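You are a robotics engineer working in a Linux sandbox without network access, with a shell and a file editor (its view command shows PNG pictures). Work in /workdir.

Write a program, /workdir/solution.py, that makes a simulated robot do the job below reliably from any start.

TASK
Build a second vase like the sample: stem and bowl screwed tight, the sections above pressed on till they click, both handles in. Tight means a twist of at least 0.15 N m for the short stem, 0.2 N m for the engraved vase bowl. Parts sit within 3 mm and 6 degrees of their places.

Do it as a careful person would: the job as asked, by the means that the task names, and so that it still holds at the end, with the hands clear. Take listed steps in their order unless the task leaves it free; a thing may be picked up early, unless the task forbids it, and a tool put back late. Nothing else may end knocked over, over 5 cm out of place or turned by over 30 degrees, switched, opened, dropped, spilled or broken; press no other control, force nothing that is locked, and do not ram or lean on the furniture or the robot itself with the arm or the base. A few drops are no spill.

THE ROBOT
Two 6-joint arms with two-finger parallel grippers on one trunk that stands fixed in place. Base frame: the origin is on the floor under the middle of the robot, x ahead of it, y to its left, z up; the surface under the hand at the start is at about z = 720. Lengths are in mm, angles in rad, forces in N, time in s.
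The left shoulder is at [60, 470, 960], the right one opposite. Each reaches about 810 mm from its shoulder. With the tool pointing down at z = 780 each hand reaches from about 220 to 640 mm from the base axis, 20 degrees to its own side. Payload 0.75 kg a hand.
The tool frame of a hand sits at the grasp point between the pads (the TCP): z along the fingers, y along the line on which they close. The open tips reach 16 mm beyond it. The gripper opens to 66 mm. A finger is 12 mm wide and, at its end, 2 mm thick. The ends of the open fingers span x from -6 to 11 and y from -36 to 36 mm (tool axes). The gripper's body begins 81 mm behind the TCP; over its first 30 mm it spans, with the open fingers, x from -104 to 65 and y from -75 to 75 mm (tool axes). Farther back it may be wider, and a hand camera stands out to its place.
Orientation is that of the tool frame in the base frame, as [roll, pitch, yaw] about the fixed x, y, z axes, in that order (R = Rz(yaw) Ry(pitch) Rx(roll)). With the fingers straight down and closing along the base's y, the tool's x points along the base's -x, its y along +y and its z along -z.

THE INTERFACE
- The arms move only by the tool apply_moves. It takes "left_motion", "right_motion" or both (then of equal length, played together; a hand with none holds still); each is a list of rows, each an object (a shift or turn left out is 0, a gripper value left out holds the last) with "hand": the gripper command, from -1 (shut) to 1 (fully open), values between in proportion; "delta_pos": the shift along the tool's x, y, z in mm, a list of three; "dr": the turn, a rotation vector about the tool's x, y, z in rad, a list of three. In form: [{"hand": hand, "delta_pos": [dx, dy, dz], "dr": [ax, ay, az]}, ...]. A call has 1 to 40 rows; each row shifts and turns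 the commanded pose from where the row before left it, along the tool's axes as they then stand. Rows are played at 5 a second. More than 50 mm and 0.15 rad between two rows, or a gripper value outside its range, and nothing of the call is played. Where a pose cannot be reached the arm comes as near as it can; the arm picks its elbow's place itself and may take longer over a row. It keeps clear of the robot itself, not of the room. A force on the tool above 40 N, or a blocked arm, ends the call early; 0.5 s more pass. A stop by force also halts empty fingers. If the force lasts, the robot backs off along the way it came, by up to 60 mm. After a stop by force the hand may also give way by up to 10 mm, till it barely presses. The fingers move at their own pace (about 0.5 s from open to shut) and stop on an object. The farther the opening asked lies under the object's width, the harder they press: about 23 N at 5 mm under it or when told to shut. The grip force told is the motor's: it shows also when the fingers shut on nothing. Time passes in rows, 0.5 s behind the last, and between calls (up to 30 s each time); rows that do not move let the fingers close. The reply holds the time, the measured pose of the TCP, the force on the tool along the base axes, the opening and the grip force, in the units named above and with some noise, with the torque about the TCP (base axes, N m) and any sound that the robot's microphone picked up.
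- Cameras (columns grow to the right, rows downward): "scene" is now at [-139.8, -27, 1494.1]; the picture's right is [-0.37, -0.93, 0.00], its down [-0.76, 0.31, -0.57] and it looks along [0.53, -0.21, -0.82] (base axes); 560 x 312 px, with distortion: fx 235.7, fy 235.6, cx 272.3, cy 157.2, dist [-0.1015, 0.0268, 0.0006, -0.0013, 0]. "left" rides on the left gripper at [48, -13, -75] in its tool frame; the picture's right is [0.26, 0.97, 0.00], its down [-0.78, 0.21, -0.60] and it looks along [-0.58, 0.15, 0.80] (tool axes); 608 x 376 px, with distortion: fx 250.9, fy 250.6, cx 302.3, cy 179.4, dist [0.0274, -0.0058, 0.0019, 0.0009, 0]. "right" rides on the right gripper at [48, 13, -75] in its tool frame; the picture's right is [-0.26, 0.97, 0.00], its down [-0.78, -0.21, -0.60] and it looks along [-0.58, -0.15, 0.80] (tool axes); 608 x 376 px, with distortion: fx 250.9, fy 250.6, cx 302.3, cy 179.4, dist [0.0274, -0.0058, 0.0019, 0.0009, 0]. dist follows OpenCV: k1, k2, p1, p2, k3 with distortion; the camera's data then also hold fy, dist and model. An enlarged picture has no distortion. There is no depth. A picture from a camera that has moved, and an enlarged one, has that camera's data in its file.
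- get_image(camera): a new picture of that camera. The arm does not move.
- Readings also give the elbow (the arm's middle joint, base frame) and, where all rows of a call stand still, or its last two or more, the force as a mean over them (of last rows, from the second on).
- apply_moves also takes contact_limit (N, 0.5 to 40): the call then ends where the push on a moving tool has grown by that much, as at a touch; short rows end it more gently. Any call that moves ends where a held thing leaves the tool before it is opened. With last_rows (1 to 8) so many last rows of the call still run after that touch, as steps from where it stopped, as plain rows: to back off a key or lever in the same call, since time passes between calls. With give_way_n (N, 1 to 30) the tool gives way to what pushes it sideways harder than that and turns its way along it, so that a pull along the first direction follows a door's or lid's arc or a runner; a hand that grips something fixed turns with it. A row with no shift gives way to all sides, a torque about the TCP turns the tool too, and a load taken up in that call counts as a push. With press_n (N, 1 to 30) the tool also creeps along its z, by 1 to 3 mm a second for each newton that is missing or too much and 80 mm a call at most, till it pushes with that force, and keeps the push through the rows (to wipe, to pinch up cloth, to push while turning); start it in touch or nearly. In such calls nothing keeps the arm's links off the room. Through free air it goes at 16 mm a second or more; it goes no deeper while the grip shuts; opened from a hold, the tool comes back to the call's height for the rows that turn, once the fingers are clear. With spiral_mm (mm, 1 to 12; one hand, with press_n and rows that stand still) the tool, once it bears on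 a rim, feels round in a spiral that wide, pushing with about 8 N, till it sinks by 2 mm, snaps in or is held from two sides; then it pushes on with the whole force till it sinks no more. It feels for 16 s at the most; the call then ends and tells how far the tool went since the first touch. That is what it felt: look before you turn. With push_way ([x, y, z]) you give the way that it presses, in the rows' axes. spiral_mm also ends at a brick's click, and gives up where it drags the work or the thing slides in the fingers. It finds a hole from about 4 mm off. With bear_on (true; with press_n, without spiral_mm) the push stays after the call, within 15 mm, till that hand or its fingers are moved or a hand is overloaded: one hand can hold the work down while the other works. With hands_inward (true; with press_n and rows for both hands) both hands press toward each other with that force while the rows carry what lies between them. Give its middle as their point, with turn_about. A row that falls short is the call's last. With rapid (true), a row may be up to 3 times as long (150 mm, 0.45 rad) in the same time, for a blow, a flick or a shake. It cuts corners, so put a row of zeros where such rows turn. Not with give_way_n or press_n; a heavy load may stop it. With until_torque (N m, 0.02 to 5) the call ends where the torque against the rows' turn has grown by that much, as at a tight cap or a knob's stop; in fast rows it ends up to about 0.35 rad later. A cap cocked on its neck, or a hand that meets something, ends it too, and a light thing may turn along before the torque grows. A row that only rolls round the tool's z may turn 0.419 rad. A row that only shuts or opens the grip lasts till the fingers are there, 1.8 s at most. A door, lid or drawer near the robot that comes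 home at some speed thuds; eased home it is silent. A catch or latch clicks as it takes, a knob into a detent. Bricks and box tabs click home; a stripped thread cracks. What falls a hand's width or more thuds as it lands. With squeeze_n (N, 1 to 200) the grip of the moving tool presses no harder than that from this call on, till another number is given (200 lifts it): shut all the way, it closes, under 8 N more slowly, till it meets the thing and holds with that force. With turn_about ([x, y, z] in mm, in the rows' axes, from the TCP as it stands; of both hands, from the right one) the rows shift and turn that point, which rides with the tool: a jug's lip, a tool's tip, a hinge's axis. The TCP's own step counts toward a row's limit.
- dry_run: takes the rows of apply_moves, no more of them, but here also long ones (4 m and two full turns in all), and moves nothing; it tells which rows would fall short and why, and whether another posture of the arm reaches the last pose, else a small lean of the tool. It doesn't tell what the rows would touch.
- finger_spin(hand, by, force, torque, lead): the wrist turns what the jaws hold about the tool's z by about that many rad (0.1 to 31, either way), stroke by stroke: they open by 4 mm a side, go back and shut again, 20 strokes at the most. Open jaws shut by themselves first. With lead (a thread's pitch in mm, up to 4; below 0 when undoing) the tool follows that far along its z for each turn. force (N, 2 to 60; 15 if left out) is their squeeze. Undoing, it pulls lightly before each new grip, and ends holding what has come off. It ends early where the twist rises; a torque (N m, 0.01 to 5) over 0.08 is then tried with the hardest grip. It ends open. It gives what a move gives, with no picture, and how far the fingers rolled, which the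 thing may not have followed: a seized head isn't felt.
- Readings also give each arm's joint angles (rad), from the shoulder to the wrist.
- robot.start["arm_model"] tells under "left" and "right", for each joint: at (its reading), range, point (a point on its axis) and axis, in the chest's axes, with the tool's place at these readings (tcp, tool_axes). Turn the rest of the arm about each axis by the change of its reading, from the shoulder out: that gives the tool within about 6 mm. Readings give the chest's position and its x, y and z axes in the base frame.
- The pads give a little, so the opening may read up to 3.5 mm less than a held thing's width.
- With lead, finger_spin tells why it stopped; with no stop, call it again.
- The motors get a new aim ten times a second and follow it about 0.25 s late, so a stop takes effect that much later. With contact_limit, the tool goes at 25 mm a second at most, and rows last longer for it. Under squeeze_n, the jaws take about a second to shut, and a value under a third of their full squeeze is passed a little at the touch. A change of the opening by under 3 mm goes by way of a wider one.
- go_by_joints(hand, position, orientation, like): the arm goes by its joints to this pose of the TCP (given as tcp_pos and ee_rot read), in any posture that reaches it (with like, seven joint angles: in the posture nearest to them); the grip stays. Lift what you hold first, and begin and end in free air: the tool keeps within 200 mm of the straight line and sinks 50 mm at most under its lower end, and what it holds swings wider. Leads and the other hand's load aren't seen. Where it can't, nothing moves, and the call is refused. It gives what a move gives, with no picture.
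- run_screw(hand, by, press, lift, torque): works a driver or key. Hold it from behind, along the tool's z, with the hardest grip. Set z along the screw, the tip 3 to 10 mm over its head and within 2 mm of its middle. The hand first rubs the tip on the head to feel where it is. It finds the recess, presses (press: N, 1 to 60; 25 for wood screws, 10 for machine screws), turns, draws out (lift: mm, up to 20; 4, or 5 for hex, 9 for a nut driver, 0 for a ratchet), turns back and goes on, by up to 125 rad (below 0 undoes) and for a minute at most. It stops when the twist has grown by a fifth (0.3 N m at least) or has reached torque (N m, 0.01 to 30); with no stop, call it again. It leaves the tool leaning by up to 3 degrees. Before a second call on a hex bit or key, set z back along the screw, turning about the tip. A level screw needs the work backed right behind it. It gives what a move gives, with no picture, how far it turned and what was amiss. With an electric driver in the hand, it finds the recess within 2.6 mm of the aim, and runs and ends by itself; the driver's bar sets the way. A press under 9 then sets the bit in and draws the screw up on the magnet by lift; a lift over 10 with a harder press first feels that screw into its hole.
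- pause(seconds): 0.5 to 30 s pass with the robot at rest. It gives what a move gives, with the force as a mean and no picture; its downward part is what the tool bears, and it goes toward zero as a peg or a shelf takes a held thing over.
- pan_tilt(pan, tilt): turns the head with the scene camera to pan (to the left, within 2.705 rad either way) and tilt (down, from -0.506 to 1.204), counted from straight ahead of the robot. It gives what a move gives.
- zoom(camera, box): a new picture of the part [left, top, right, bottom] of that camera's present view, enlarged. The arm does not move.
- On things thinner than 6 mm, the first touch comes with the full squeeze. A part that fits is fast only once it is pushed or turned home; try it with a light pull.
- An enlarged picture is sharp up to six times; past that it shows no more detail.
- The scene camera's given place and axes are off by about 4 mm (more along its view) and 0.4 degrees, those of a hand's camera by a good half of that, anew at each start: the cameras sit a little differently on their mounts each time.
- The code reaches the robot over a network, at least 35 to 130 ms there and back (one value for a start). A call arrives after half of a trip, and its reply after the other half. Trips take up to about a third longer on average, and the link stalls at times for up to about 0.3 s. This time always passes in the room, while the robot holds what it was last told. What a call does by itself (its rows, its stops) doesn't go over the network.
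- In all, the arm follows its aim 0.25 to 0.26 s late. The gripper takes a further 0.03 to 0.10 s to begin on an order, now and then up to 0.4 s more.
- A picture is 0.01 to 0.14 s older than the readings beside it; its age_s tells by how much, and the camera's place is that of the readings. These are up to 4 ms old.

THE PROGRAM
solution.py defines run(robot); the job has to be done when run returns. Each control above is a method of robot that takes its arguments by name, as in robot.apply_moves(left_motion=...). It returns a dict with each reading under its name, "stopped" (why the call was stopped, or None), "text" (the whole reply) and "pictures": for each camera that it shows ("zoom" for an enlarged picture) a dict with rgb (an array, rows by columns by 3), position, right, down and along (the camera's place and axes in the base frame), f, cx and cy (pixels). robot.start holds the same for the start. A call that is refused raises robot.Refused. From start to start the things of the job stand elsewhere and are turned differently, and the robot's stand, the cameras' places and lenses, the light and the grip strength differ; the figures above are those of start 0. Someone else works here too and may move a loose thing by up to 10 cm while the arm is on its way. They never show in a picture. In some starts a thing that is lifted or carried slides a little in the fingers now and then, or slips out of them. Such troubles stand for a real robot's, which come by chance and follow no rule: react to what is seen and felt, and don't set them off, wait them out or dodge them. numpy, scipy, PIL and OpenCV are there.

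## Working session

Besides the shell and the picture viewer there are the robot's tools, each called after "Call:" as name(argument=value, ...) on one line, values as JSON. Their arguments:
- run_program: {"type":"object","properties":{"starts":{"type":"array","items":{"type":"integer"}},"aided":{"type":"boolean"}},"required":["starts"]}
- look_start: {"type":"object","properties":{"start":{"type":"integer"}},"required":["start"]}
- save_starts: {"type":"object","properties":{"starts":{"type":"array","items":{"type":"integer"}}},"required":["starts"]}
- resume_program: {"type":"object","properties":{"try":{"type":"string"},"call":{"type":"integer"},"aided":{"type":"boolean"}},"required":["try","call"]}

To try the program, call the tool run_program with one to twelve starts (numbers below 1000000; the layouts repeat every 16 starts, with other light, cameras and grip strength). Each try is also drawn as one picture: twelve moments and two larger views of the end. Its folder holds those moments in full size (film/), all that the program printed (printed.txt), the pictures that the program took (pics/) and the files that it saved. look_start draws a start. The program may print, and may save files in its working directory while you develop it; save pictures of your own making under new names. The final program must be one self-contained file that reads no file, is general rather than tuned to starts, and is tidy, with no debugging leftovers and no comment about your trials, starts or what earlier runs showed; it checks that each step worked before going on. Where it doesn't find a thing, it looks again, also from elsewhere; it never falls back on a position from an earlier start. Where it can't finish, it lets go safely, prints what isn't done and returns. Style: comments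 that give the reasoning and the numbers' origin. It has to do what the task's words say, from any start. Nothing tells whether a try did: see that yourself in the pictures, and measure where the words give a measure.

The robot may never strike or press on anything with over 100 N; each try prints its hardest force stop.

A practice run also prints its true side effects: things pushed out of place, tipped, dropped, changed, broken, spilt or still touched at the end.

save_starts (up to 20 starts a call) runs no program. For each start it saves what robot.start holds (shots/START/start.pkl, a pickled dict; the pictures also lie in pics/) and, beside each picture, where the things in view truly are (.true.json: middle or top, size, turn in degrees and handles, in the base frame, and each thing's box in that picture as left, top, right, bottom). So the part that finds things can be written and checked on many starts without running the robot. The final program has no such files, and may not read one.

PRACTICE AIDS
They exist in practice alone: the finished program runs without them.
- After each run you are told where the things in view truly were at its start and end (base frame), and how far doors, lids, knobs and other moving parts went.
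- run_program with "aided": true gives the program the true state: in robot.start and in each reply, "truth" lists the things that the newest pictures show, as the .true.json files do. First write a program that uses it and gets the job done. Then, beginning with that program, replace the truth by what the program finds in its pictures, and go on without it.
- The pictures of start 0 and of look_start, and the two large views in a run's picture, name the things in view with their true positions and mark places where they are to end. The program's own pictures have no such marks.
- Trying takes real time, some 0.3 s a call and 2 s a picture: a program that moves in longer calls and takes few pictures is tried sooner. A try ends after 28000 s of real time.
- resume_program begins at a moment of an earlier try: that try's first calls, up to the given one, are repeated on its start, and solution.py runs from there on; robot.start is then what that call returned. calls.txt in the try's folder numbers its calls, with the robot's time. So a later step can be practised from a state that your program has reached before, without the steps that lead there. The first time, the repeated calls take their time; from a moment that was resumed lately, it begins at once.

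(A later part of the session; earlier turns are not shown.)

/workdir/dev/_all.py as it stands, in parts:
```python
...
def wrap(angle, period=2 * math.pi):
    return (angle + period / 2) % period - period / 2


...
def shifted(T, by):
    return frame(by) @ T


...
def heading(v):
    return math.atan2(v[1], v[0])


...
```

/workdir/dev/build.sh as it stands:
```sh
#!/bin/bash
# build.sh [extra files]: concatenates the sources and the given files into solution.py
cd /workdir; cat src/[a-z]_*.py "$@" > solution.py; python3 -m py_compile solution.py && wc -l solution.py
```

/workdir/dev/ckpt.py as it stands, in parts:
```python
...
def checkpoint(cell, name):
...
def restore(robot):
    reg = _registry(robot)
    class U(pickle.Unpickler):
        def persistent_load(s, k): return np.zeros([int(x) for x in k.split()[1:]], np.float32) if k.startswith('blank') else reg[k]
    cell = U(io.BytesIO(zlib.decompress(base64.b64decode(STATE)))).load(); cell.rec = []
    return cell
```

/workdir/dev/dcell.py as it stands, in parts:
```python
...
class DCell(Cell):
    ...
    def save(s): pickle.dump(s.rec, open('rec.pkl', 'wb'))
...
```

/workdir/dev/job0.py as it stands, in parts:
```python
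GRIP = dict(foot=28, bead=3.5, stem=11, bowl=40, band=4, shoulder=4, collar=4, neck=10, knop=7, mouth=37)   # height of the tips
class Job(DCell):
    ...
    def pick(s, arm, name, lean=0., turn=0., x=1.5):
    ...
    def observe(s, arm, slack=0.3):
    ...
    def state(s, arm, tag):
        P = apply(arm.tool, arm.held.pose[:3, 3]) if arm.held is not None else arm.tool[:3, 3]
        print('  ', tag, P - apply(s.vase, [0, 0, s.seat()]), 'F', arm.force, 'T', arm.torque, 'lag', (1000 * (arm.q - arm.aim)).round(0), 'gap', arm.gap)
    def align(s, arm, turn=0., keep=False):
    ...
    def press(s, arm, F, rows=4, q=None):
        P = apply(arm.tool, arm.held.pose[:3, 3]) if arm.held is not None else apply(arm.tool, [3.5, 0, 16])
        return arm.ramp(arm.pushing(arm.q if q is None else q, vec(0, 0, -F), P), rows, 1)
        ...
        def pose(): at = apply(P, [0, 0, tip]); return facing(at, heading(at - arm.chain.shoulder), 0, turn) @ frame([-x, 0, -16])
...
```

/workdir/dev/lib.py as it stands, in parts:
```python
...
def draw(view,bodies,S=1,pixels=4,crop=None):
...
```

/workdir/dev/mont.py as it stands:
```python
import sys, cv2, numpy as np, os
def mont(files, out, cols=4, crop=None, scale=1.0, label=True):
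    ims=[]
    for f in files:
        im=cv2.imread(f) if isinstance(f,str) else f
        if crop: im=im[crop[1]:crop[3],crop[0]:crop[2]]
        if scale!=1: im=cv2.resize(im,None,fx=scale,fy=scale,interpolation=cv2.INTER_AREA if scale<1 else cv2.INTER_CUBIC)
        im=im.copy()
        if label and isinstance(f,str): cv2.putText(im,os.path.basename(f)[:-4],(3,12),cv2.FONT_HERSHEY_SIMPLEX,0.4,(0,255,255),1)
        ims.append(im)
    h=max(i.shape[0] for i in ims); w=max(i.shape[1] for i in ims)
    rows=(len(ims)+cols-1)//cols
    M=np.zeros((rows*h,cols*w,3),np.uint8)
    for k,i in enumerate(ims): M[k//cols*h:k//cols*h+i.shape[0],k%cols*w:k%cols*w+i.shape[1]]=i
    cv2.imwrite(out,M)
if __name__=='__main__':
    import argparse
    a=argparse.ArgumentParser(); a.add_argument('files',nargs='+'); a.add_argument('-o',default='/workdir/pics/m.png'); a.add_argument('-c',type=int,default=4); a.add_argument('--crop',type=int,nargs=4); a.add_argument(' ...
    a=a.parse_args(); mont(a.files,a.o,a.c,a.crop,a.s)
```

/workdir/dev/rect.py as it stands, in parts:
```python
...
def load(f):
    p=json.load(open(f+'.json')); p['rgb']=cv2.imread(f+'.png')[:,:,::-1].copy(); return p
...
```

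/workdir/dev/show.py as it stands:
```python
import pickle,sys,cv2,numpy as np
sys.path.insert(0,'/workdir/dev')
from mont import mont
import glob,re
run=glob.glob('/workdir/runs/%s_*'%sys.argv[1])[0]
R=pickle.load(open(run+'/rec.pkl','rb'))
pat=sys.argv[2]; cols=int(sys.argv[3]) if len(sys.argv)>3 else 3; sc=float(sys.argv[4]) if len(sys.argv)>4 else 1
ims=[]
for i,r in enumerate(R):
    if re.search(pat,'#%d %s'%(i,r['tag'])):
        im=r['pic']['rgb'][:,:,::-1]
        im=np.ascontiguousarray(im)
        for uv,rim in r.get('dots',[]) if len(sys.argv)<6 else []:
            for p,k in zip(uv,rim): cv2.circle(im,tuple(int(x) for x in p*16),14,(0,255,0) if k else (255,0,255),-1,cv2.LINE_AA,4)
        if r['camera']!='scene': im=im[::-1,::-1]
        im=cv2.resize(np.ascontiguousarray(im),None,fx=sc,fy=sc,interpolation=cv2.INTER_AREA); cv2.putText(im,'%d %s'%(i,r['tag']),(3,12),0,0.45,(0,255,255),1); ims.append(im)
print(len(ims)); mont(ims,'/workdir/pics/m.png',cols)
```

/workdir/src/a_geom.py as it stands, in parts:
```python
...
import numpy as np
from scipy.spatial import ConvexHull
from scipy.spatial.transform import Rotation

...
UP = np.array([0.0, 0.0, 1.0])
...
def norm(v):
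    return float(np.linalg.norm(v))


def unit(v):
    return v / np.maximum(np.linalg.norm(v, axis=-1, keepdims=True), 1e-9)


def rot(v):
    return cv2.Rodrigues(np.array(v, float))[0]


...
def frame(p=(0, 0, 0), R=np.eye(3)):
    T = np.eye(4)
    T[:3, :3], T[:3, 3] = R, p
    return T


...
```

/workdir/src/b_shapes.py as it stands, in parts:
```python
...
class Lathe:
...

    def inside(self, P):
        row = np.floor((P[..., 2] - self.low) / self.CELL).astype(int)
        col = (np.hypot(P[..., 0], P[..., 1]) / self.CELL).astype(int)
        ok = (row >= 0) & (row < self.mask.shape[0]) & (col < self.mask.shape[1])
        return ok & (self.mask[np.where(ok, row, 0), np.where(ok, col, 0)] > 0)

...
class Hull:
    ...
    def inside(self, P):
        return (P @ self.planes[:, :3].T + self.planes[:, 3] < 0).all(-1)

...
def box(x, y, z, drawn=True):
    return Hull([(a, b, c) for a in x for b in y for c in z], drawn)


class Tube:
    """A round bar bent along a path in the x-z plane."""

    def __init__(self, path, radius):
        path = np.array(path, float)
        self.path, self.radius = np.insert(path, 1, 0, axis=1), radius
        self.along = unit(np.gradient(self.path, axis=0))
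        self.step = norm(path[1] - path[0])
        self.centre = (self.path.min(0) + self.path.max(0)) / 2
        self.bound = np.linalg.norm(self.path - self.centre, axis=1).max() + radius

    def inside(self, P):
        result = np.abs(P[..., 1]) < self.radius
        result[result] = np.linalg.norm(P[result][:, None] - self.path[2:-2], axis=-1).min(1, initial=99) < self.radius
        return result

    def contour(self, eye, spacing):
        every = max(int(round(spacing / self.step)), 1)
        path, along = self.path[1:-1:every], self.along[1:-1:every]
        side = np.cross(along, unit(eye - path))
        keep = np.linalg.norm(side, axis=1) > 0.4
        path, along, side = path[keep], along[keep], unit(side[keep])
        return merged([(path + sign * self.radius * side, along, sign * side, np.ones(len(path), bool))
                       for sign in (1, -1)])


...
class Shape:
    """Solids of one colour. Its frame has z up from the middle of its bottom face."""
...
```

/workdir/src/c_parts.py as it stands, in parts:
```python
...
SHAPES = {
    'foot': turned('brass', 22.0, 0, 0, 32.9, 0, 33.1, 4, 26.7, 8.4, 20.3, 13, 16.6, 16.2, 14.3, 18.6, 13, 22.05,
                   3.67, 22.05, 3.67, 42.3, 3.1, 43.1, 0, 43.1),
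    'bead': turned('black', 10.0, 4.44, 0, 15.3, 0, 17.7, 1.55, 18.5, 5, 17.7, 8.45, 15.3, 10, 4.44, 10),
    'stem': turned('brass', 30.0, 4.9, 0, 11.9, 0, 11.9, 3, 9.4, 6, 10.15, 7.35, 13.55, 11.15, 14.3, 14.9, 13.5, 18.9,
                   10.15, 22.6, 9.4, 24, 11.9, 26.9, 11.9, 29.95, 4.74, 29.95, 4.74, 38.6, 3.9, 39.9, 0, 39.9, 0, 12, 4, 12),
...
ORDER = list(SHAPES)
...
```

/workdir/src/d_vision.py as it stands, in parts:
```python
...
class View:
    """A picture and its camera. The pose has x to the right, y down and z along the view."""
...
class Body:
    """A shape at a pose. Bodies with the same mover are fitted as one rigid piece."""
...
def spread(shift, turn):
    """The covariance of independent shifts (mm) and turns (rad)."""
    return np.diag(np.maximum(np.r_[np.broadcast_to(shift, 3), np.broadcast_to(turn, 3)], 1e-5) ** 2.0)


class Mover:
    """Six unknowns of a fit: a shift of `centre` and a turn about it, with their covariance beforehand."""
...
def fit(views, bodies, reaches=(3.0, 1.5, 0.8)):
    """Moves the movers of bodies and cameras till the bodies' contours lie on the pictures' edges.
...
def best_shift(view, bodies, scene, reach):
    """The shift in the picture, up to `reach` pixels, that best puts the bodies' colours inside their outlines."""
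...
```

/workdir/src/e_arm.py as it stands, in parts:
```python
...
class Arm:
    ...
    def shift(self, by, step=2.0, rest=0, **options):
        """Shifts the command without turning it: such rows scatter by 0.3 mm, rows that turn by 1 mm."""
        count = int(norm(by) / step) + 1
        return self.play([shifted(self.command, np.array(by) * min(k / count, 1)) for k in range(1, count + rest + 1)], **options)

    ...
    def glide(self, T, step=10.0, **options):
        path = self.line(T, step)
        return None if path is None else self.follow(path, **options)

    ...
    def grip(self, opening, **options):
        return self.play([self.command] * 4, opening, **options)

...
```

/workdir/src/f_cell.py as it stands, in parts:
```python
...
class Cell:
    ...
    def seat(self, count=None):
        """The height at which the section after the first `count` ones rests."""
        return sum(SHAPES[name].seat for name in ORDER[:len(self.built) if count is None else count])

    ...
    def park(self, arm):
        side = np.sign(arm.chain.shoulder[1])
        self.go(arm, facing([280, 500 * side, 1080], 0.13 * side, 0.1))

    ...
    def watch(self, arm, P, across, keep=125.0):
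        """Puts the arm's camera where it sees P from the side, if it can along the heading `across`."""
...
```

View /workdir/pics/m.png

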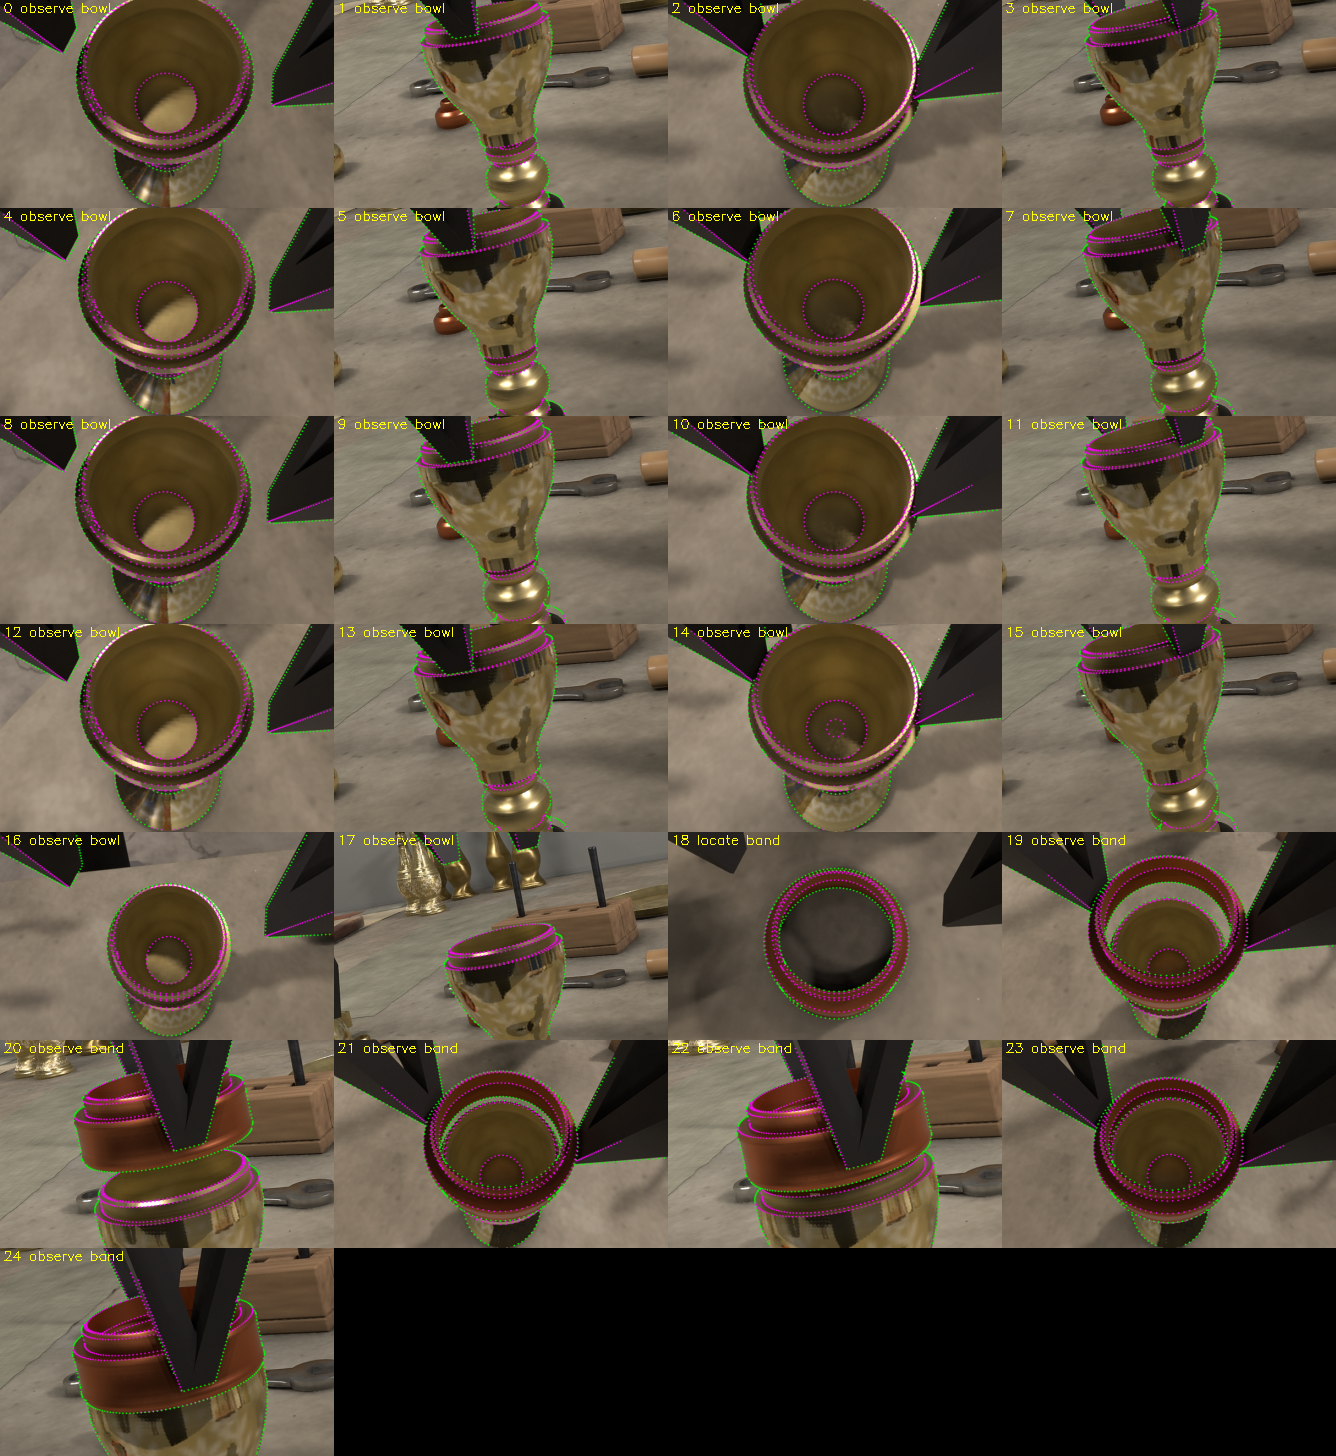

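```bash
cd /workdir; cat > dev/x9.py <<'EOF'

def run(robot):
    c = restore(robot); a = c.arms['left']; b = c.arms['right']
    def click(name, d):
        a.shift([0, 0, -(d + 2.5 - 1.5)], 1.5); c.state(a, 'down'); c.heard = ''
        for F in (6, 9, 12, 15, 18, 21):
            c.press(a, F, 2); c.state(a, 'press %d' % F)
            if 'snap' in c.heard or 'click' in c.heard: break
        c.observe(a)
        c.press(a, 0, 2); a.grip(min(66, a.gap + 16)); a.held = None; c.built.append(name)
        a.glide(shifted(a.tool, [0, 0, SHAPES[name].height - GRIP[name] + 15]), 8)
    try:
        SHAPES['shoulder'].radius = 38; SHAPES['mouth'].radius = 29
        click('band', 6)
        for name in ORDER[5:]:
            c.tag = name; hd = heading(c.vase[:3, 3] - a.chain.shoulder)
            if name in ('neck', 'mouth'): c.watch(b, c.vase[:3, 3] + [0, 0, c.seat() + 15], hd + math.pi / 2)
            turn = 0.; put = 0.
            if name == 'shoulder':
                P = c.loose[name].pose
                turn = wrap(heading(P[:3, 3] - a.chain.shoulder) - heading(P[:3, 0]), math.pi)
                put = wrap(hd - heading(c.vase[:3, 3] - b.chain.shoulder), math.pi)
            c.pick(a, name, turn=turn, x=3.5); c.tag = name
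            d = c.align(a, put)
            click(name, d)
            if name == 'shoulder':
                sh = c.true['shoulder']; print(sh)
            checkpoint(c, name)
        c.park(a)
        print(c.true)
    finally:
        c.save()
EOF
dev/build.sh dev/ckpt.py runs/021_start12/ck_band0.txt dev/dcell.py dev/job0.py dev/x9.py
```

```text
1225 solution.py
```

Call:
resume_program(try="021_start12", call=284, aided=true)

```text
start 12: the program ran to its end; ended at 742 s after 154 calls; force stops 0; side effects: none; picture: runs/022_start12/film.png
truly, at the start (base frame, mm): vase foot middle [374.0, 132.0, 741.0], turned 11.0 degrees; black foot bead middle [288.0, 150.0, 725.0], turned 17.0 degrees; scroll handle middle [358.0, -103.0, 773.0], turned -107.0 degrees; scroll handle middle [304.0, -86.0, 773.0], turned -107.0 degrees; short stem middle [445.0, 243.0, 740.0], turned 109.0 degrees; engraved vase bowl middle [510.0, 185.0, 748.0], turned 2.0 degrees; copper band middle [306.0, 284.0, 731.0], turned -141.0 degrees; lugged shoulder middle [460.0, 442.0, 745.0], turned -176.0 degrees; copper collar middle [536.0, 301.0, 730.0], turned -131.0 degrees; black neck middle [325.0, 466.0, 741.0], turned -164.0 degrees; round knop middle [436.0, 354.0, 734.0], turned 30.0 degrees; fluted mouth middle [309.0, 371.0, 743.0], turned -94.0 degrees; handle block middle [333.0, -88.0, 732.0], turned -17.0 degrees; sample vase middle [505.0, -115.0, 864.0], turned -90.0 degrees; sample sign middle [425.0, -135.0, 733.0], turned -90.0 degrees; spanner middle [620.0, 300.0, 725.0], turned -85.0 degrees
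truly, at the end (base frame, mm): vase foot middle [357.0, 139.0, 741.0], turned 88.0 degrees; black foot bead middle [357.0, 139.0, 747.0], turned 103.0 degrees; short stem middle [357.0, 139.0, 772.0], turned -53.0 degrees; engraved vase bowl middle [357.0, 139.0, 810.0], turned -19.0 degrees; copper band middle [357.0, 139.0, 843.0], turned -153.0 degrees; lugged shoulder middle [357.0, 139.0, 873.0], turned 64.0 degrees; copper collar middle [357.0, 139.0, 902.0], turned -159.0 degrees; black neck middle [357.0, 139.0, 927.0], turned 148.0 degrees; round knop middle [357.0, 139.0, 956.0], turned -2.0 degrees; fluted mouth middle [357.0, 139.0, 986.0], turned -121.0 degrees; sample vase middle [505.0, -115.0, 864.0], turned -90.0 degrees; sample sign middle [425.0, -135.0, 733.0], turned -90.0 degrees
': [357.0, 139.0, 843.0], 'size': [60.0, 60.0, 22.0], 'yaw': -153.0, 'tilt': 0, 'foot_top_z': [832.0, 854.0]}, 'shoulder': {'name': 'lugged shoulder', 'centre': [357.0, 139.0, 873.0], 'size': [76.0, 58.0, 50.0], 'yaw': 64.0, 'tilt': 0, 'foot_top_z': [848.0, 898.0]}, 'collar': {'name': 'copper collar', 'centre': [357.0, 139.0, 902.0], 'size': [32.0, 32.0, 21.0], 'yaw': -159.0, 'tilt': 0, 'foot_top_z': [891.0, 912.0]}, 'neck': {'name': 'black neck', 'centre': [357.0, 139.0, 927.0], 'size': [26.0, 26.0, 43.0], 'yaw': 148.0, 'tilt': 0, 'foot_top_z': [905.0, 948.0]}, 'knop': {'name': 'round knop', 'centre': [357.0, 139.0, 956.0], 'size': [31.0, 31.0, 29.0], 'yaw': -2.0, 'tilt': 0, 'foot_top_z': [942.0, 971.0]}, 'mouth': {'name': 'fluted mouth', 'centre': [357.0, 139.0, 986.0], 'size': [55.0, 55.0, 45.0], 'yaw': -121.0, 'tilt': 0, 'foot_top_z': [964.0, 1009.0]}, 'handle block': {'name': 'handle block', 'centre': [333.0, -88.0, 732.0], 'size': [100.0, 50.0, 24.0], 'yaw': -17.0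, 'tilt': 0, 'foot_top_z': [720.0, 744.0]}, 'sample vase': {'name': 'sample vase', 'centre': [505.0, -115.0, 864.0], 'size': [111.0, 66.0, 288.0], 'yaw': -90.0, 'tilt': 0, 'foot_top_z': [720.0, 1008.0]}, 'sample sign': {'name': 'sample sign', 'centre': [425.0, -135.0, 733.0], 'size': [74.0, 36.0, 27.0], 'yaw': -90.0, 'tilt': 0, 'foot_top_z': [720.0, 747.0]}, 'spanner': {'name': 'spanner', 'centre': [620.0, 300.0, 725.0], 'size': [215.0, 39.0, 11.0], 'yaw': -85.0, 'tilt': 1, 'foot_top_z': [718.0, 732.0], 'handles': [[619.0, 299.0, 725.0]]}, 'empty sachet': {'name': 'empty sachet', 'centre': [561.0, 752.0, 721.0], 'corners': [[599.0, 760.0, 720.0], [562.0, 791.0, 722.0], [532.0, 748.0, 720.0], [554.0, 710.0, 721.0]], 'top_z': 722.0, 'own_corners': [[562.0, 791.0, 722.0], [554.0, 710.0, 721.0], [599.0, 760.0, 720.0], [599.0, 760.0, 720.0]], 'lies_open': 1.0}, 'dot punch': {'name': 'dot punch', 'centre': [764.0, 380.0, 789.0], 'size': [10.0, 10.0, 115.0], 'yaw': -90.0, 'tilt': 4, 'foot_top_z': [732.0, 847.0]}, 'ring punch': {'name': 'ring punch', 'centre': [764.0, 260.0, 790.0], 'size': [10.0, 10.0, 115.0], 'yaw': -90.0, 'tilt': 4, 'foot_top_z': [732.0, 847.0]}, 'punch block': {'name': 'punch block', 'centre': [760.0, 320.0, 746.0], 'size': [170.0, 80.0, 52.0], 'yaw': -90.0, 'tilt': 0, 'foot_top_z': [720.0, 772.0]}, 'hammer': {'name': 'hammer', 'centre': [660.0, 20.0, 736.0], 'size': [310.0, 106.0, 31.0], 'yaw': -82.0, 'tilt': 0, 'foot_top_z': [720.0, 751.0], 'handles': [[651.0, 89.0, 733.0]]}}
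```

```bash
cd /workdir; cut -c1-220 runs/022_start12/printed.txt | head -120; python3 dev/show.py 022 '.' 6 0.38
```

```text
   down [-0.2  -0.35  1.94] F [ 0.3 -0.4 -0.1] T [ 0.07  0.01 -0.01] lag [ -7.   9.   0.   2.   6. -10.] gap 57.7
   press 6 [-0.47 -0.17  1.52] F [ 0.1  1.  -0.5] T [ 0.   -0.04 -0.01] lag [-1.  9.  6. -1. -1. -0.] gap 57.7
   press 9 [-0.43 -0.21  0.88] F [ 0.9 -0.3  3.6] T [ 0.03 -0.02 -0.02] lag [-1.  5.  2. -2. -2.  0.] gap 57.7
   # 288 apply_moves heard: snap
   press 12 [-0.08 -0.16 -0.02] F [ 1.6 -0.1  7.9] T [ 0.    0.17 -0.01] lag [-2.  1. -1. -2. -2.  0.] gap 57.7
observe 213:0.86 1110:0.89 306:0.90 vase [-0.14 -0.2   0.1 ] cam [-0.3 -0.3 -2. ] held [-0.03  0.03 -0.03] [-0.2 -0.3] rel [ 0.08  0.03 -0.15] tilt 0.1
locate shoulder (400, 0.9175) [ 0.2  1.  -0.6]
gripped shoulder gap 57.4 err [-1.3 -1.2 -0.9] [-0.1 -0.   0.1] held [ 5.69  0.   20.95]
observe 18:0.94 556:0.85 669:0.79 281:0.88 vase [-0.1  -0.08 -0.18] cam [ 0.3  0.1 -2.2] held [-0.14 -0.82  0.81] [-0.4  0.1] rel [-0.02 -0.93 18.76] tilt 0.3
   settle True 3
observe 21:0.95 399:0.83 698:0.82 288:0.91 vase [-0.03 -0.09  0.19] cam [ 0.4  0.2 -2.5] held [0.   0.03 0.02] [-0. -0.] rel [ 0.22 -0.17  8.88] tilt 0.2
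   down [ 0.11 -0.5   1.8 ] F [0.8 1.1 0.2] T [ 0.06  0.02 -0.01] lag [-5. 10.  2.  0.  2. -5.] gap 57.4
   press 6 [-0.01 -0.39  1.54] F [ 0.3 -0.3 -1.3] T [ 0.07  0.06 -0.04] lag [-1. 12.  4. -5.  1.  1.] gap 57.4
   press 9 [-0.24 -0.33  0.89] F [1.  0.2 1.5] T [ 0.06 -0.07  0.03] lag [-3.  7.  1. -3. -1. -5.] gap 57.4
   # 313 apply_moves heard: snap
   press 12 [-0.23  0.02 -0.16] F [ 1.7 -0.3  4.8] T [0.06 0.03 0.01] lag [-3.  3. -2. -5. -1. -2.] gap 57.4
observe 22:0.95 202:0.93 699:0.82 302:0.92 vase [-0.11  0.22 -0.21] cam [-0.1 -0.  -2.2] held [ 0.02 -0.07 -0.06] [ 0.2 -0.1] rel [-0.07 -0.2  -0.01] tilt 0.2
{'name': 'lugged shoulder', 'centre': [357.0, 139.0, 873.0], 'size': [76.0, 58.0, 50.0], 'yaw': 64.0, 'tilt': 0, 'foot_top_z': [848.0, 898.0]}
checkpoint shoulder call 318
locate collar (447, 0.9060402684563759) [-0.3  0.4  0.8]
gripped collar gap 30.7 err [ 0.   0.1 -0.1] [ 0.1  0.2 -0.1] held [ 3.18  0.   19.06]
observe 27:0.96 387:0.68 466:0.94 336:0.73 vase [ 0.25  0.46 -0.05] cam [ 1.1 -0.6 -2.3] held [0.29 0.24 0.1 ] [ 0.  -0.5] rel [ 0.42 -0.68 19.68] tilt 1.0
   settle True 4
observe 31:0.87 432:0.70 472:0.93 367:0.78 vase [-0.03 -0.19 -0.01] cam [ 1.2 -0.3 -2.3] held [-0.04 -0.   -0.  ] [0. 0.] rel [-0.24 -0.09  9.61] tilt 0.2
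   down [-0.56 -0.12  1.58] F [ 1.1 -0.3  1.1] T [ 0.04  0.04 -0.03] lag [-5.  8.  2. -4.  2. -5.] gap 30.7
   press 6 [-0.57 -0.1   1.43] F [0.  0.7 1.5] T [ 0.03 -0.04  0.01] lag [-1.  9.  4. -1.  0. -1.] gap 30.7
   # 338 apply_moves heard: snap
   press 9 [-0.33  0.05  0.36] F [1.  0.  3.3] T [ 0.05  0.08 -0.01] lag [-1.  3.  4. -1. -5. -1.] gap 30.7
observe 43:0.91 309:0.49 442:0.91 382:0.81 vase [ 0.06 -0.12 -0.58] cam [ 1.1 -0.6 -2.1] held [ 0.03 -0.03 -0.06] [-0.   0.4] rel [-0.43  0.13  0.87] tilt 0.3
checkpoint collar call 343
locate neck (318, 0.8836477987421384) [ 0.5  1.5 -0.1]
gripped neck gap 22.9 err [-1.8  0.6  0.2] [ 0.1 -0.   0.2] held [ 6.51  0.   25.73]
observe 142:0.29 322:0.87 357:0.86 285:0.92 vase [-0.34  0.65  1.18] cam [ 1.6 -0.4 -3.1] held [ 0.47 -0.05 -0.77] [ 0.2 -0.2] rel [ 1.29 -1.74 19.12] tilt 0.5
   settle True 13
observe 145:0.28 272:0.83 366:0.89 308:0.89 vase [-0.   -0.03  0.13] cam [ 1.3 -0.1 -3.5] held [ 0.02  0.01 -0.07] [0.1 0. ] rel [-0.15  0.18  9.43] tilt 0.4
   down [ 0.07 -0.41  2.65] F [0.3 0.1 1.5] T [ 0.04  0.03 -0.01] lag [-7.  8. -1.  0.  4. -8.] gap 22.9
   press 6 [-0.11 -0.07  1.65] F [-0.2  0.4 -0.1] T [0.03 0.   0.02] lag [-1.  9.  4. -1.  1. -0.] gap 22.9
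   # 374 apply_moves heard: snap
   press 9 [-0.17  0.02  0.27] F [0.  0.2 3.1] T [-0.04 -0.1   0.  ] lag [-1.  4.  1. -1. -1. -0.] gap 22.9
observe 142:0.32 176:0.98 354:0.89 320:0.87 vase [-0.07 -0.2   0.04] cam [ 1.4 -0.4 -3.2] held [-0.02  0.02  0.09] [-0.1 -0.1] rel [-0.07  0.22  0.32] tilt 0.2
checkpoint neck call 379
locate knop (335, 0.8208955223880597) [0.1 0.3 1.7]
gripped knop gap 28.7 err [-0.4 -0.   0.6] [ 0.1  0.2 -0. ] held [ 4.35  0.   22.48]
observe 72:0.92 268:0.84 385:0.85 314:0.76 vase [-0.51  0.51  0.46] cam [-0.5 -2.2 -2.9] held [ 1.04 -0.67 -1.33] [ 0.3 -0.7] rel [ 1.78 -1.74 17.94] tilt 0.7
   settle True 9
observe 71:0.93 227:0.88 399:0.88 335:0.75 vase [ 0.04 -0.02  0.  ] cam [-0.7 -2.3 -3.1] held [-0.1   0.02  0.1 ] [-0.1  0.2] rel [-0.26 -0.2   9.69] tilt 0.3
   down [-0.12 -0.58  2.24] F [0.6 0.5 0.8] T [0.04 0.08 0.  ] lag [-4.  7.  1. -4.  4. -1.] gap 28.7
   press 6 [-0.63 -0.13  1.64] F [-0.2  0.   0.2] T [-0.05 -0.01  0.02] lag [-0. 12.  3. -0.  3.  1.] gap 28.7
   press 9 [-0.9   0.23  0.86] F [ 1.3 -0.3  3.7] T [0.06 0.04 0.01] lag [-0.  5.  3.  0. -2.  1.] gap 28.7
   # 405 apply_moves heard: snap
   press 12 [-0.43  0.16 -0.14] F [ 2.  -1.3  6.2] T [ 0.05 -0.03  0.03] lag [-0.  1. -2. -1. -4.  1.] gap 28.7
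observe 68:0.90 73:0.96 317:0.85 358:0.77 vase [-0.17 -0.17 -0.1 ] cam [-1.1 -2.1 -2.9] held [ 0.02 -0.01 -0.11] [-0.1  0.1] rel [-0.26  0.31 -0.15] tilt 0.4
checkpoint knop call 410
locate mouth (164, 0.9573170731707317) [-0.   0.4  1.9]
gripped mouth gap 52.1 err [-1.  -0.3  0.5] [ 0.   0.1 -0.1] held [ 3.75  0.   52.5 ]
observe 2:1.00 233:0.77 263:0.83 255:0.67 vase [-0.66  0.63  1.25] cam [-2.1 -3.6 -3.7] held [ 0.31 -0.14 -1.63] [-0.5  0.4] rel [ 1.12 -1.33 16.55] tilt 0.7
   settle True 4
observe 12:1.00 239:0.78 283:0.88 255:0.60 vase [0.02 0.01 0.21] cam [-3.6 -4.6 -2.7] held [-0.24  0.02  0.53] [-0.1  0.3] rel [-0.16  0.09  9.78] tilt 0.3
   down [-0.54 -0.03  3.83] F [ 3.5 -4.   1.1] T [-0.02  0.05 -0.02] lag [-6. 28.  4.  1. -1. -1.] gap 52.1
   press 6 [-0.94  0.55  2.06] F [ 0.   0.8 -1.1] T [-0.05 -0.07 -0.04] lag [ 0. 10.  8. -3. -1. -0.] gap 52.1
   # 432 apply_moves heard: snap
   press 9 [-0.31  0.78  0.2 ] F [ 0.6 -0.4  3. ] T [ 0.05 -0.09  0.  ] lag [ 1.  5.  5. -7. -6. -0.] gap 52.1
observe 20:0.95 154:0.71 313:0.87 266:0.67 vase [-0.04  0.34 -0.62] cam [-3.2 -4.3 -2.8] held [ 0.31 -0.15 -0.25] [-0.2 -0.6] rel [0.28 0.21 0.58] tilt 0.4
checkpoint mouth call 437
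{'foot': {'name': 'vase foot', 'centre': [357.0, 139.0, 741.0], 'size': [66.0, 66.0, 43.0], 'yaw': 88.0, 'tilt': 0, 'foot_top_z': [720.0, 763.0]}, 'bead': {'name': 'black foot bead', 'centre': [357.0, 139.0, 747.0], 'siz
37
```

View /workdir/pics/m.png

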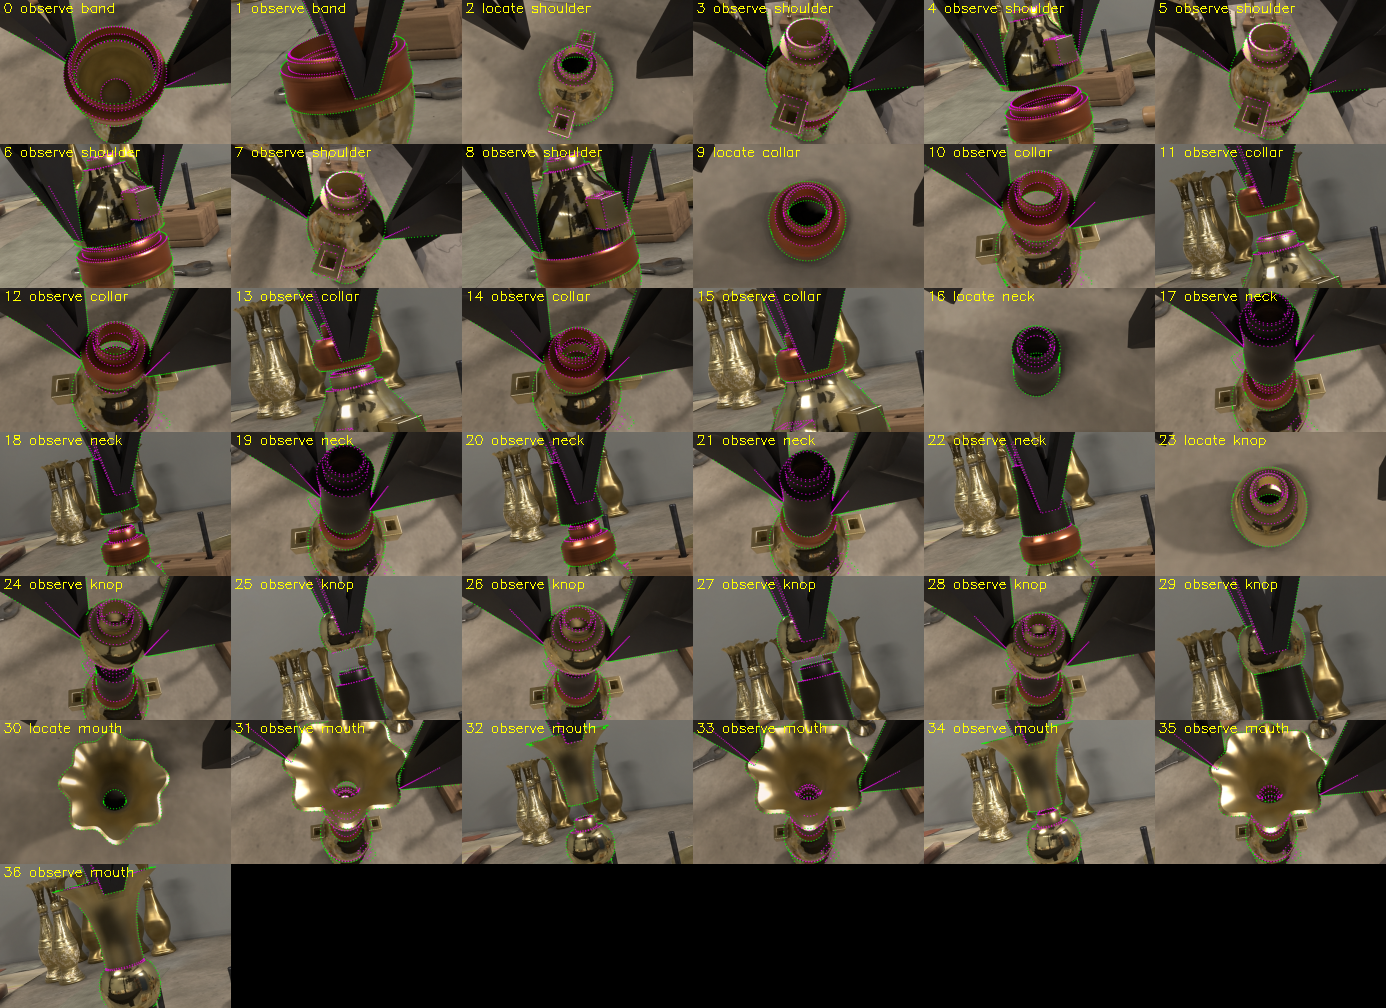

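```bash
cd /workdir; cat dev/pfit.py; python3 dev/show.py 015 '#(14|16|18|1|5|9|17) ' 3 0.75 nodots
```

```text
from lib import *
from scipy.spatial import cKDTree
class A: pass
def occl(r,h):
    return [Body(fingers(r['gaps'][h]),r['tools'][h],drawn=False)]
def raw(v,sh,T,spacing):
    eye=apply(inverse(T),v.eye); P,al,out,rim=merged([s.contour(eye,spacing) for s in sh.solids])
    return apply(T,P)
def pfit(make,p0,sd,items,rounds=(1.5,1,0.7,0.5,0.4,0.4),pose_sd=(3,0.03),pix=4):
    """make(params, k) -> Shape; items: [view, pose, occluders]"""
    p0=np.array(p0,float); p=p0.copy(); n=len(p); N=n+6*len(items); acc=np.zeros(N)
    for reach in rounds:
        rows=[]
        for k,(v,T,occ) in enumerate(items):
            sh=make(p,k); b=Body(sh,T); o=Outline(v,b,[b]+occ,pix)
            if len(o.P)==0: continue
            px=max(reach*o.scale,2.5); place,w=o.edges(v,px,v.grey)
            S=o.slopes(v,Mover(T[:3,3],spread(1,1))); J=np.zeros((len(S),N)); J[:,n+6*k:n+6*k+6]=S
            for j in range(n):
                h=min(0.1*sd[j],0.05); d=[]
                for s in (1,-1):
                    q=p.copy(); q[j]+=s*h; Q=raw(v,make(q,k),T,0.08); i=cKDTree(Q).query(o.P)[1]
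                    d.append(((v.project(Q[i])-o.uv)*o.normal).sum(1))
                J[:,j]=np.clip((d[0]-d[1])/(2*h),-60*o.scale,60*o.scale)
            one=np.ones(len(J)); rows.append((J,place,w,one*px,one*math.hypot(0.35,0.06*o.scale),one*0.3,one*k))
        J,place,w,px,noise,share,own=merged(rows)
        prior=np.diag(np.r_[np.array(sd,float)**-2,np.tile([pose_sd[0]**-2]*3+[pose_sd[1]**-2]*3,len(items))])
        step=np.zeros(N)
        for nar in (0.6,0.45,0.35,0.25,0.2,0.15,0.15):
            sg=np.maximum(px*nar,1.3*noise); pull=w*np.exp(-0.5*((place-(J@step)[:,None])/sg[:,None])**2); tot=pull.sum(1)
            tr=share*tot/(tot+0.1)/np.maximum(0.5*sg,noise)**2; aim=(pull*place).sum(1)/np.maximum(tot,1e-9)
            H=J.T@(J*tr[:,None])+prior; step=np.linalg.solve(H,J.T@(tr*aim)-prior@acc)
        p+=step[:n]; acc+=step
        for k,it in enumerate(items): it[1]=twist(step[n+6*k:n+6*k+6],it[1][:3,3])@it[1]
    found=(w*(np.abs(place-(J@step)[:,None])<2*noise[:,None]+0.3)).max(1)>0.12
    print('found',[round(float(found[own==k].mean()),2) for k in range(len(items)) if (own==k).any()])
    print('p ',p.round(2)); print('sd',np.sqrt(np.diag(np.linalg.inv(H)))[:n].round(2))
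    return p
def items_of(R,name,sh,dz=0,yaws=(0,)):
    items=[]
    for r in R:
        if not r['tag'].endswith(' '+name): continue
        v=View(r['pic'],r['pose'],r['table'])
        if r['tag'].startswith('locate'):
            t=[t for t in r['truth'] if NAMES.get(t['name'])==name][0]; T0=frame([*t['centre'][:2],TABLE],rot(UP*math.radians(t['yaw'])))
        else: T0=r['tools']['left']@r['held']@frame([0,0,dz])
        occ=occl(r,'left'); best=None
        for yaw in yaws:
            T=T0@frame(R=rot(UP*yaw)); b=Body(sh,T); mid=apply(T,[0,0,sh.height/2])
            s,sc=best_shift(v,[b],[b]+occ,6*v.scale(mid)); T=shifted(T,v.pose[:3,:2]@s/v.scale(mid))
            m=Mover(apply(T,[0,0,sh.height/2]),spread(2.5,(0.03,0.03,0.1))); q=fit([(v,None)],[Body(sh,T,m)]+occ,(3,2,1.5,1,1))
            if best is None or q[0][1]>best[0]: best=(q[0][1],m.motion@T,yaw)
        print(r['tag'],round(best[0],2),best[2]); items.append([v,best[1],occ])
    return items
def sheet(make,p,items,cols=5,half=180,S=1):
    Z=[]
    for k,(v,T,occ) in enumerate(items):
        sh=make(p,k); Z.append(draw(v,[Body(sh,T)]+occ,S,7,(apply(T,[0,0,sh.height/2]),half))[::-1,::-1])
    mont(Z,'/workdir/pics/m.png',cols)
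7
```

View /workdir/pics/m.png

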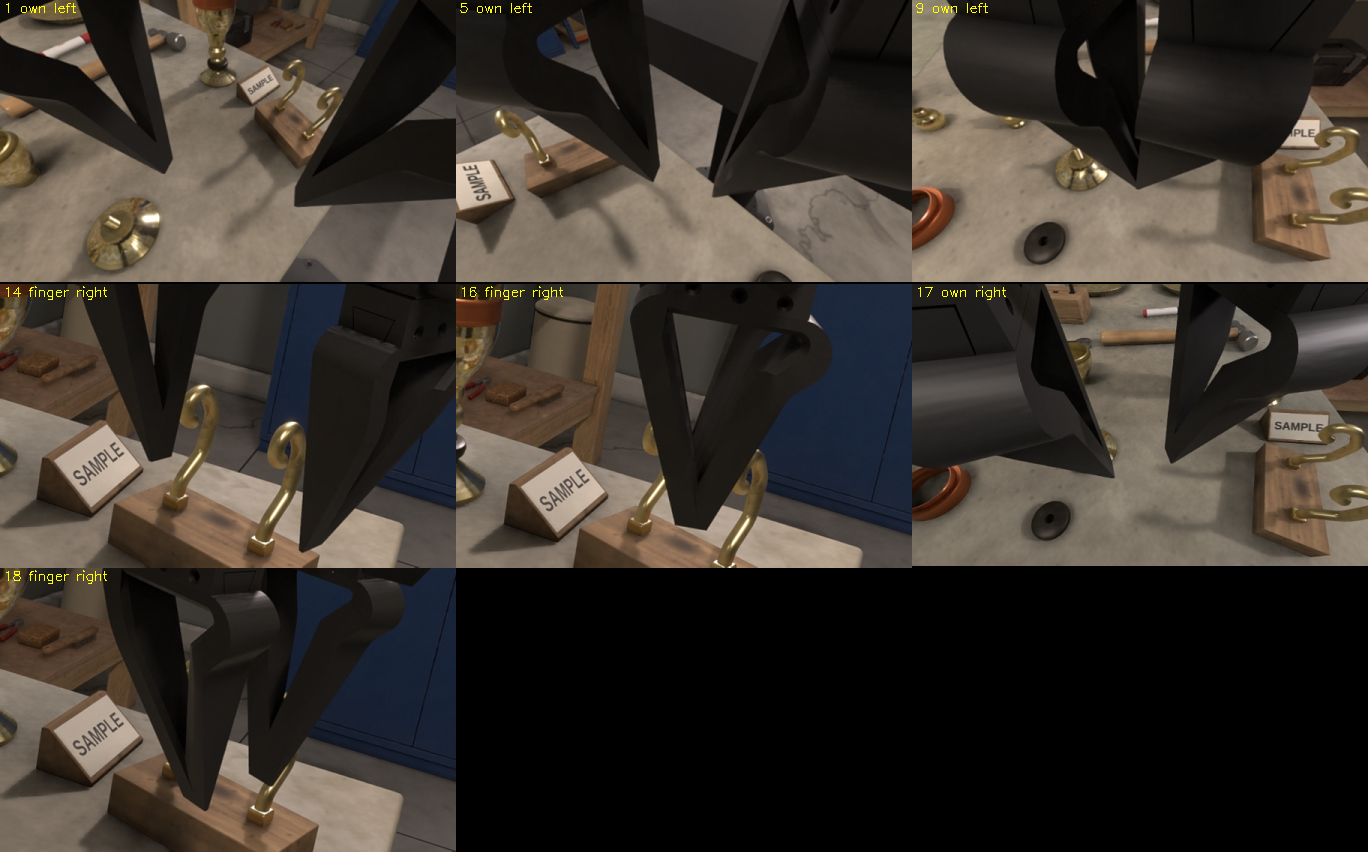

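```bash
cd /workdir; python3 - <<'EOF'
import re
s=open('src/a_geom.py').read()
s=s.replace("from scipy.spatial import ConvexHull\n","from scipy.interpolate import CubicSpline\nfrom scipy.spatial import ConvexHull\n")
open('src/a_geom.py','w').write(s)
s=open('src/b_shapes.py').read()
old=s[s.index("class Tube:"):s.index("    def inside(self, P):\n        result = np.abs")]
new='''class Tube:
    """A round bar bent through some points of the x-z plane."""

    def __init__(self, points, radius, step=1.0):
        points = np.reshape(points, (-1, 2))
        run = np.r_[0, np.cumsum(np.linalg.norm(np.diff(points, axis=0), axis=1))]
        path = CubicSpline(run, points, bc_type='natural')(np.arange(0, run[-1], step))
        self.path, self.radius, self.step = np.insert(path, 1, 0, axis=1), radius, step
        self.along = unit(np.gradient(self.path, axis=0))
        self.centre = (self.path.min(0) + self.path.max(0)) / 2
        self.bound = np.linalg.norm(self.path - self.centre, axis=1).max() + radius

'''
s=s.replace(old,new)
open('src/b_shapes.py','w').write(s)
EOF
cat > dev/t16.py <<'EOF'
from pfit import *
R=pickle.load(open('/workdir/runs/015_start12/rec.pkl','rb'))
for i in (1,9,14,17,18): print(i,R[i].keys(), R[i]['tag'])
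pts=np.array([(32,152),(33,160),(40,168),(48,175),(50.5,185),(51,198),(45,209),(36,213),(28,210),(26,204),(28,198.5),(33.5,196)],float)
pts=(pts-[32,145])*[1.05,0.97]+[0,12]
def make(p,k,step=1.0):
    return Shape('brass',[Tube(p[4:],p[0],step),box((-p[1],p[1]),(-p[1],p[1]),(12,12+p[2])),box((-p[3],p[3]),(-p[3],p[3]),(0,12))],25,82)
p=np.r_[3.8,5,7,2.9,pts.ravel()]
B=frame([333,-88,720],rot(UP*math.radians(-17))); blk=Shape('wood',[box((-50,50),(-25,25),(0,24))],56,24)
Z=[]
for i in (1,9,14,17):
    r=R[i]; v=View(r['pic'],r['pose'],r['table'])
    bodies=[Body(blk,B)]+[Body(make(p,0),B@frame([u,0,12],rot(-UP*math.pi/2))) for u in (28,-28)]
    s,sc=best_shift(v,bodies,bodies,60); v.pose=v.pose@frame(R=rot([s[1]/v.focal[0],-s[0]/v.focal[0],0]))
    print(fit([(v,Mover(v.eye,spread(8,0.05)))],bodies,(6,4,3,2,1.5,1)))
    Z.append(draw(v,bodies,2,5,(B[:3,3]+[0,0,45],300))[::-1,::-1])
mont(Z,'/workdir/pics/m.png',2)
EOF
cd dev; python3 t16.py
```

```text
1 dict_keys(['tag', 'camera', 'pic', 'pose', 'table', 'tools', 'gaps', 'truth', 'mounts']) own left
9 dict_keys(['tag', 'camera', 'pic', 'pose', 'table', 'tools', 'gaps', 'truth', 'mounts']) own left
14 dict_keys(['tag', 'camera', 'pic', 'pose', 'table', 'tools', 'gaps', 'truth', 'mounts']) finger right
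17 dict_keys(['tag', 'camera', 'pic', 'pose', 'table', 'tools', 'gaps', 'truth', 'mounts']) own right
18 dict_keys(['tag', 'camera', 'pic', 'pose', 'table', 'tools', 'gaps', 'truth', 'mounts']) finger right
[(72, 0.7777777777777778), (35, 0.8285714285714286), (36, 0.9166666666666666)]
[(93, 0.8817204301075269), (45, 0.7777777777777778), (43, 0.813953488372093)]
[(112, 0.9732142857142857), (117, 0.6752136752136753), (114, 0.6754385964912281)]
[(93, 0.967741935483871), (44, 0.7954545454545454), (43, 0.7674418604651163)]
```

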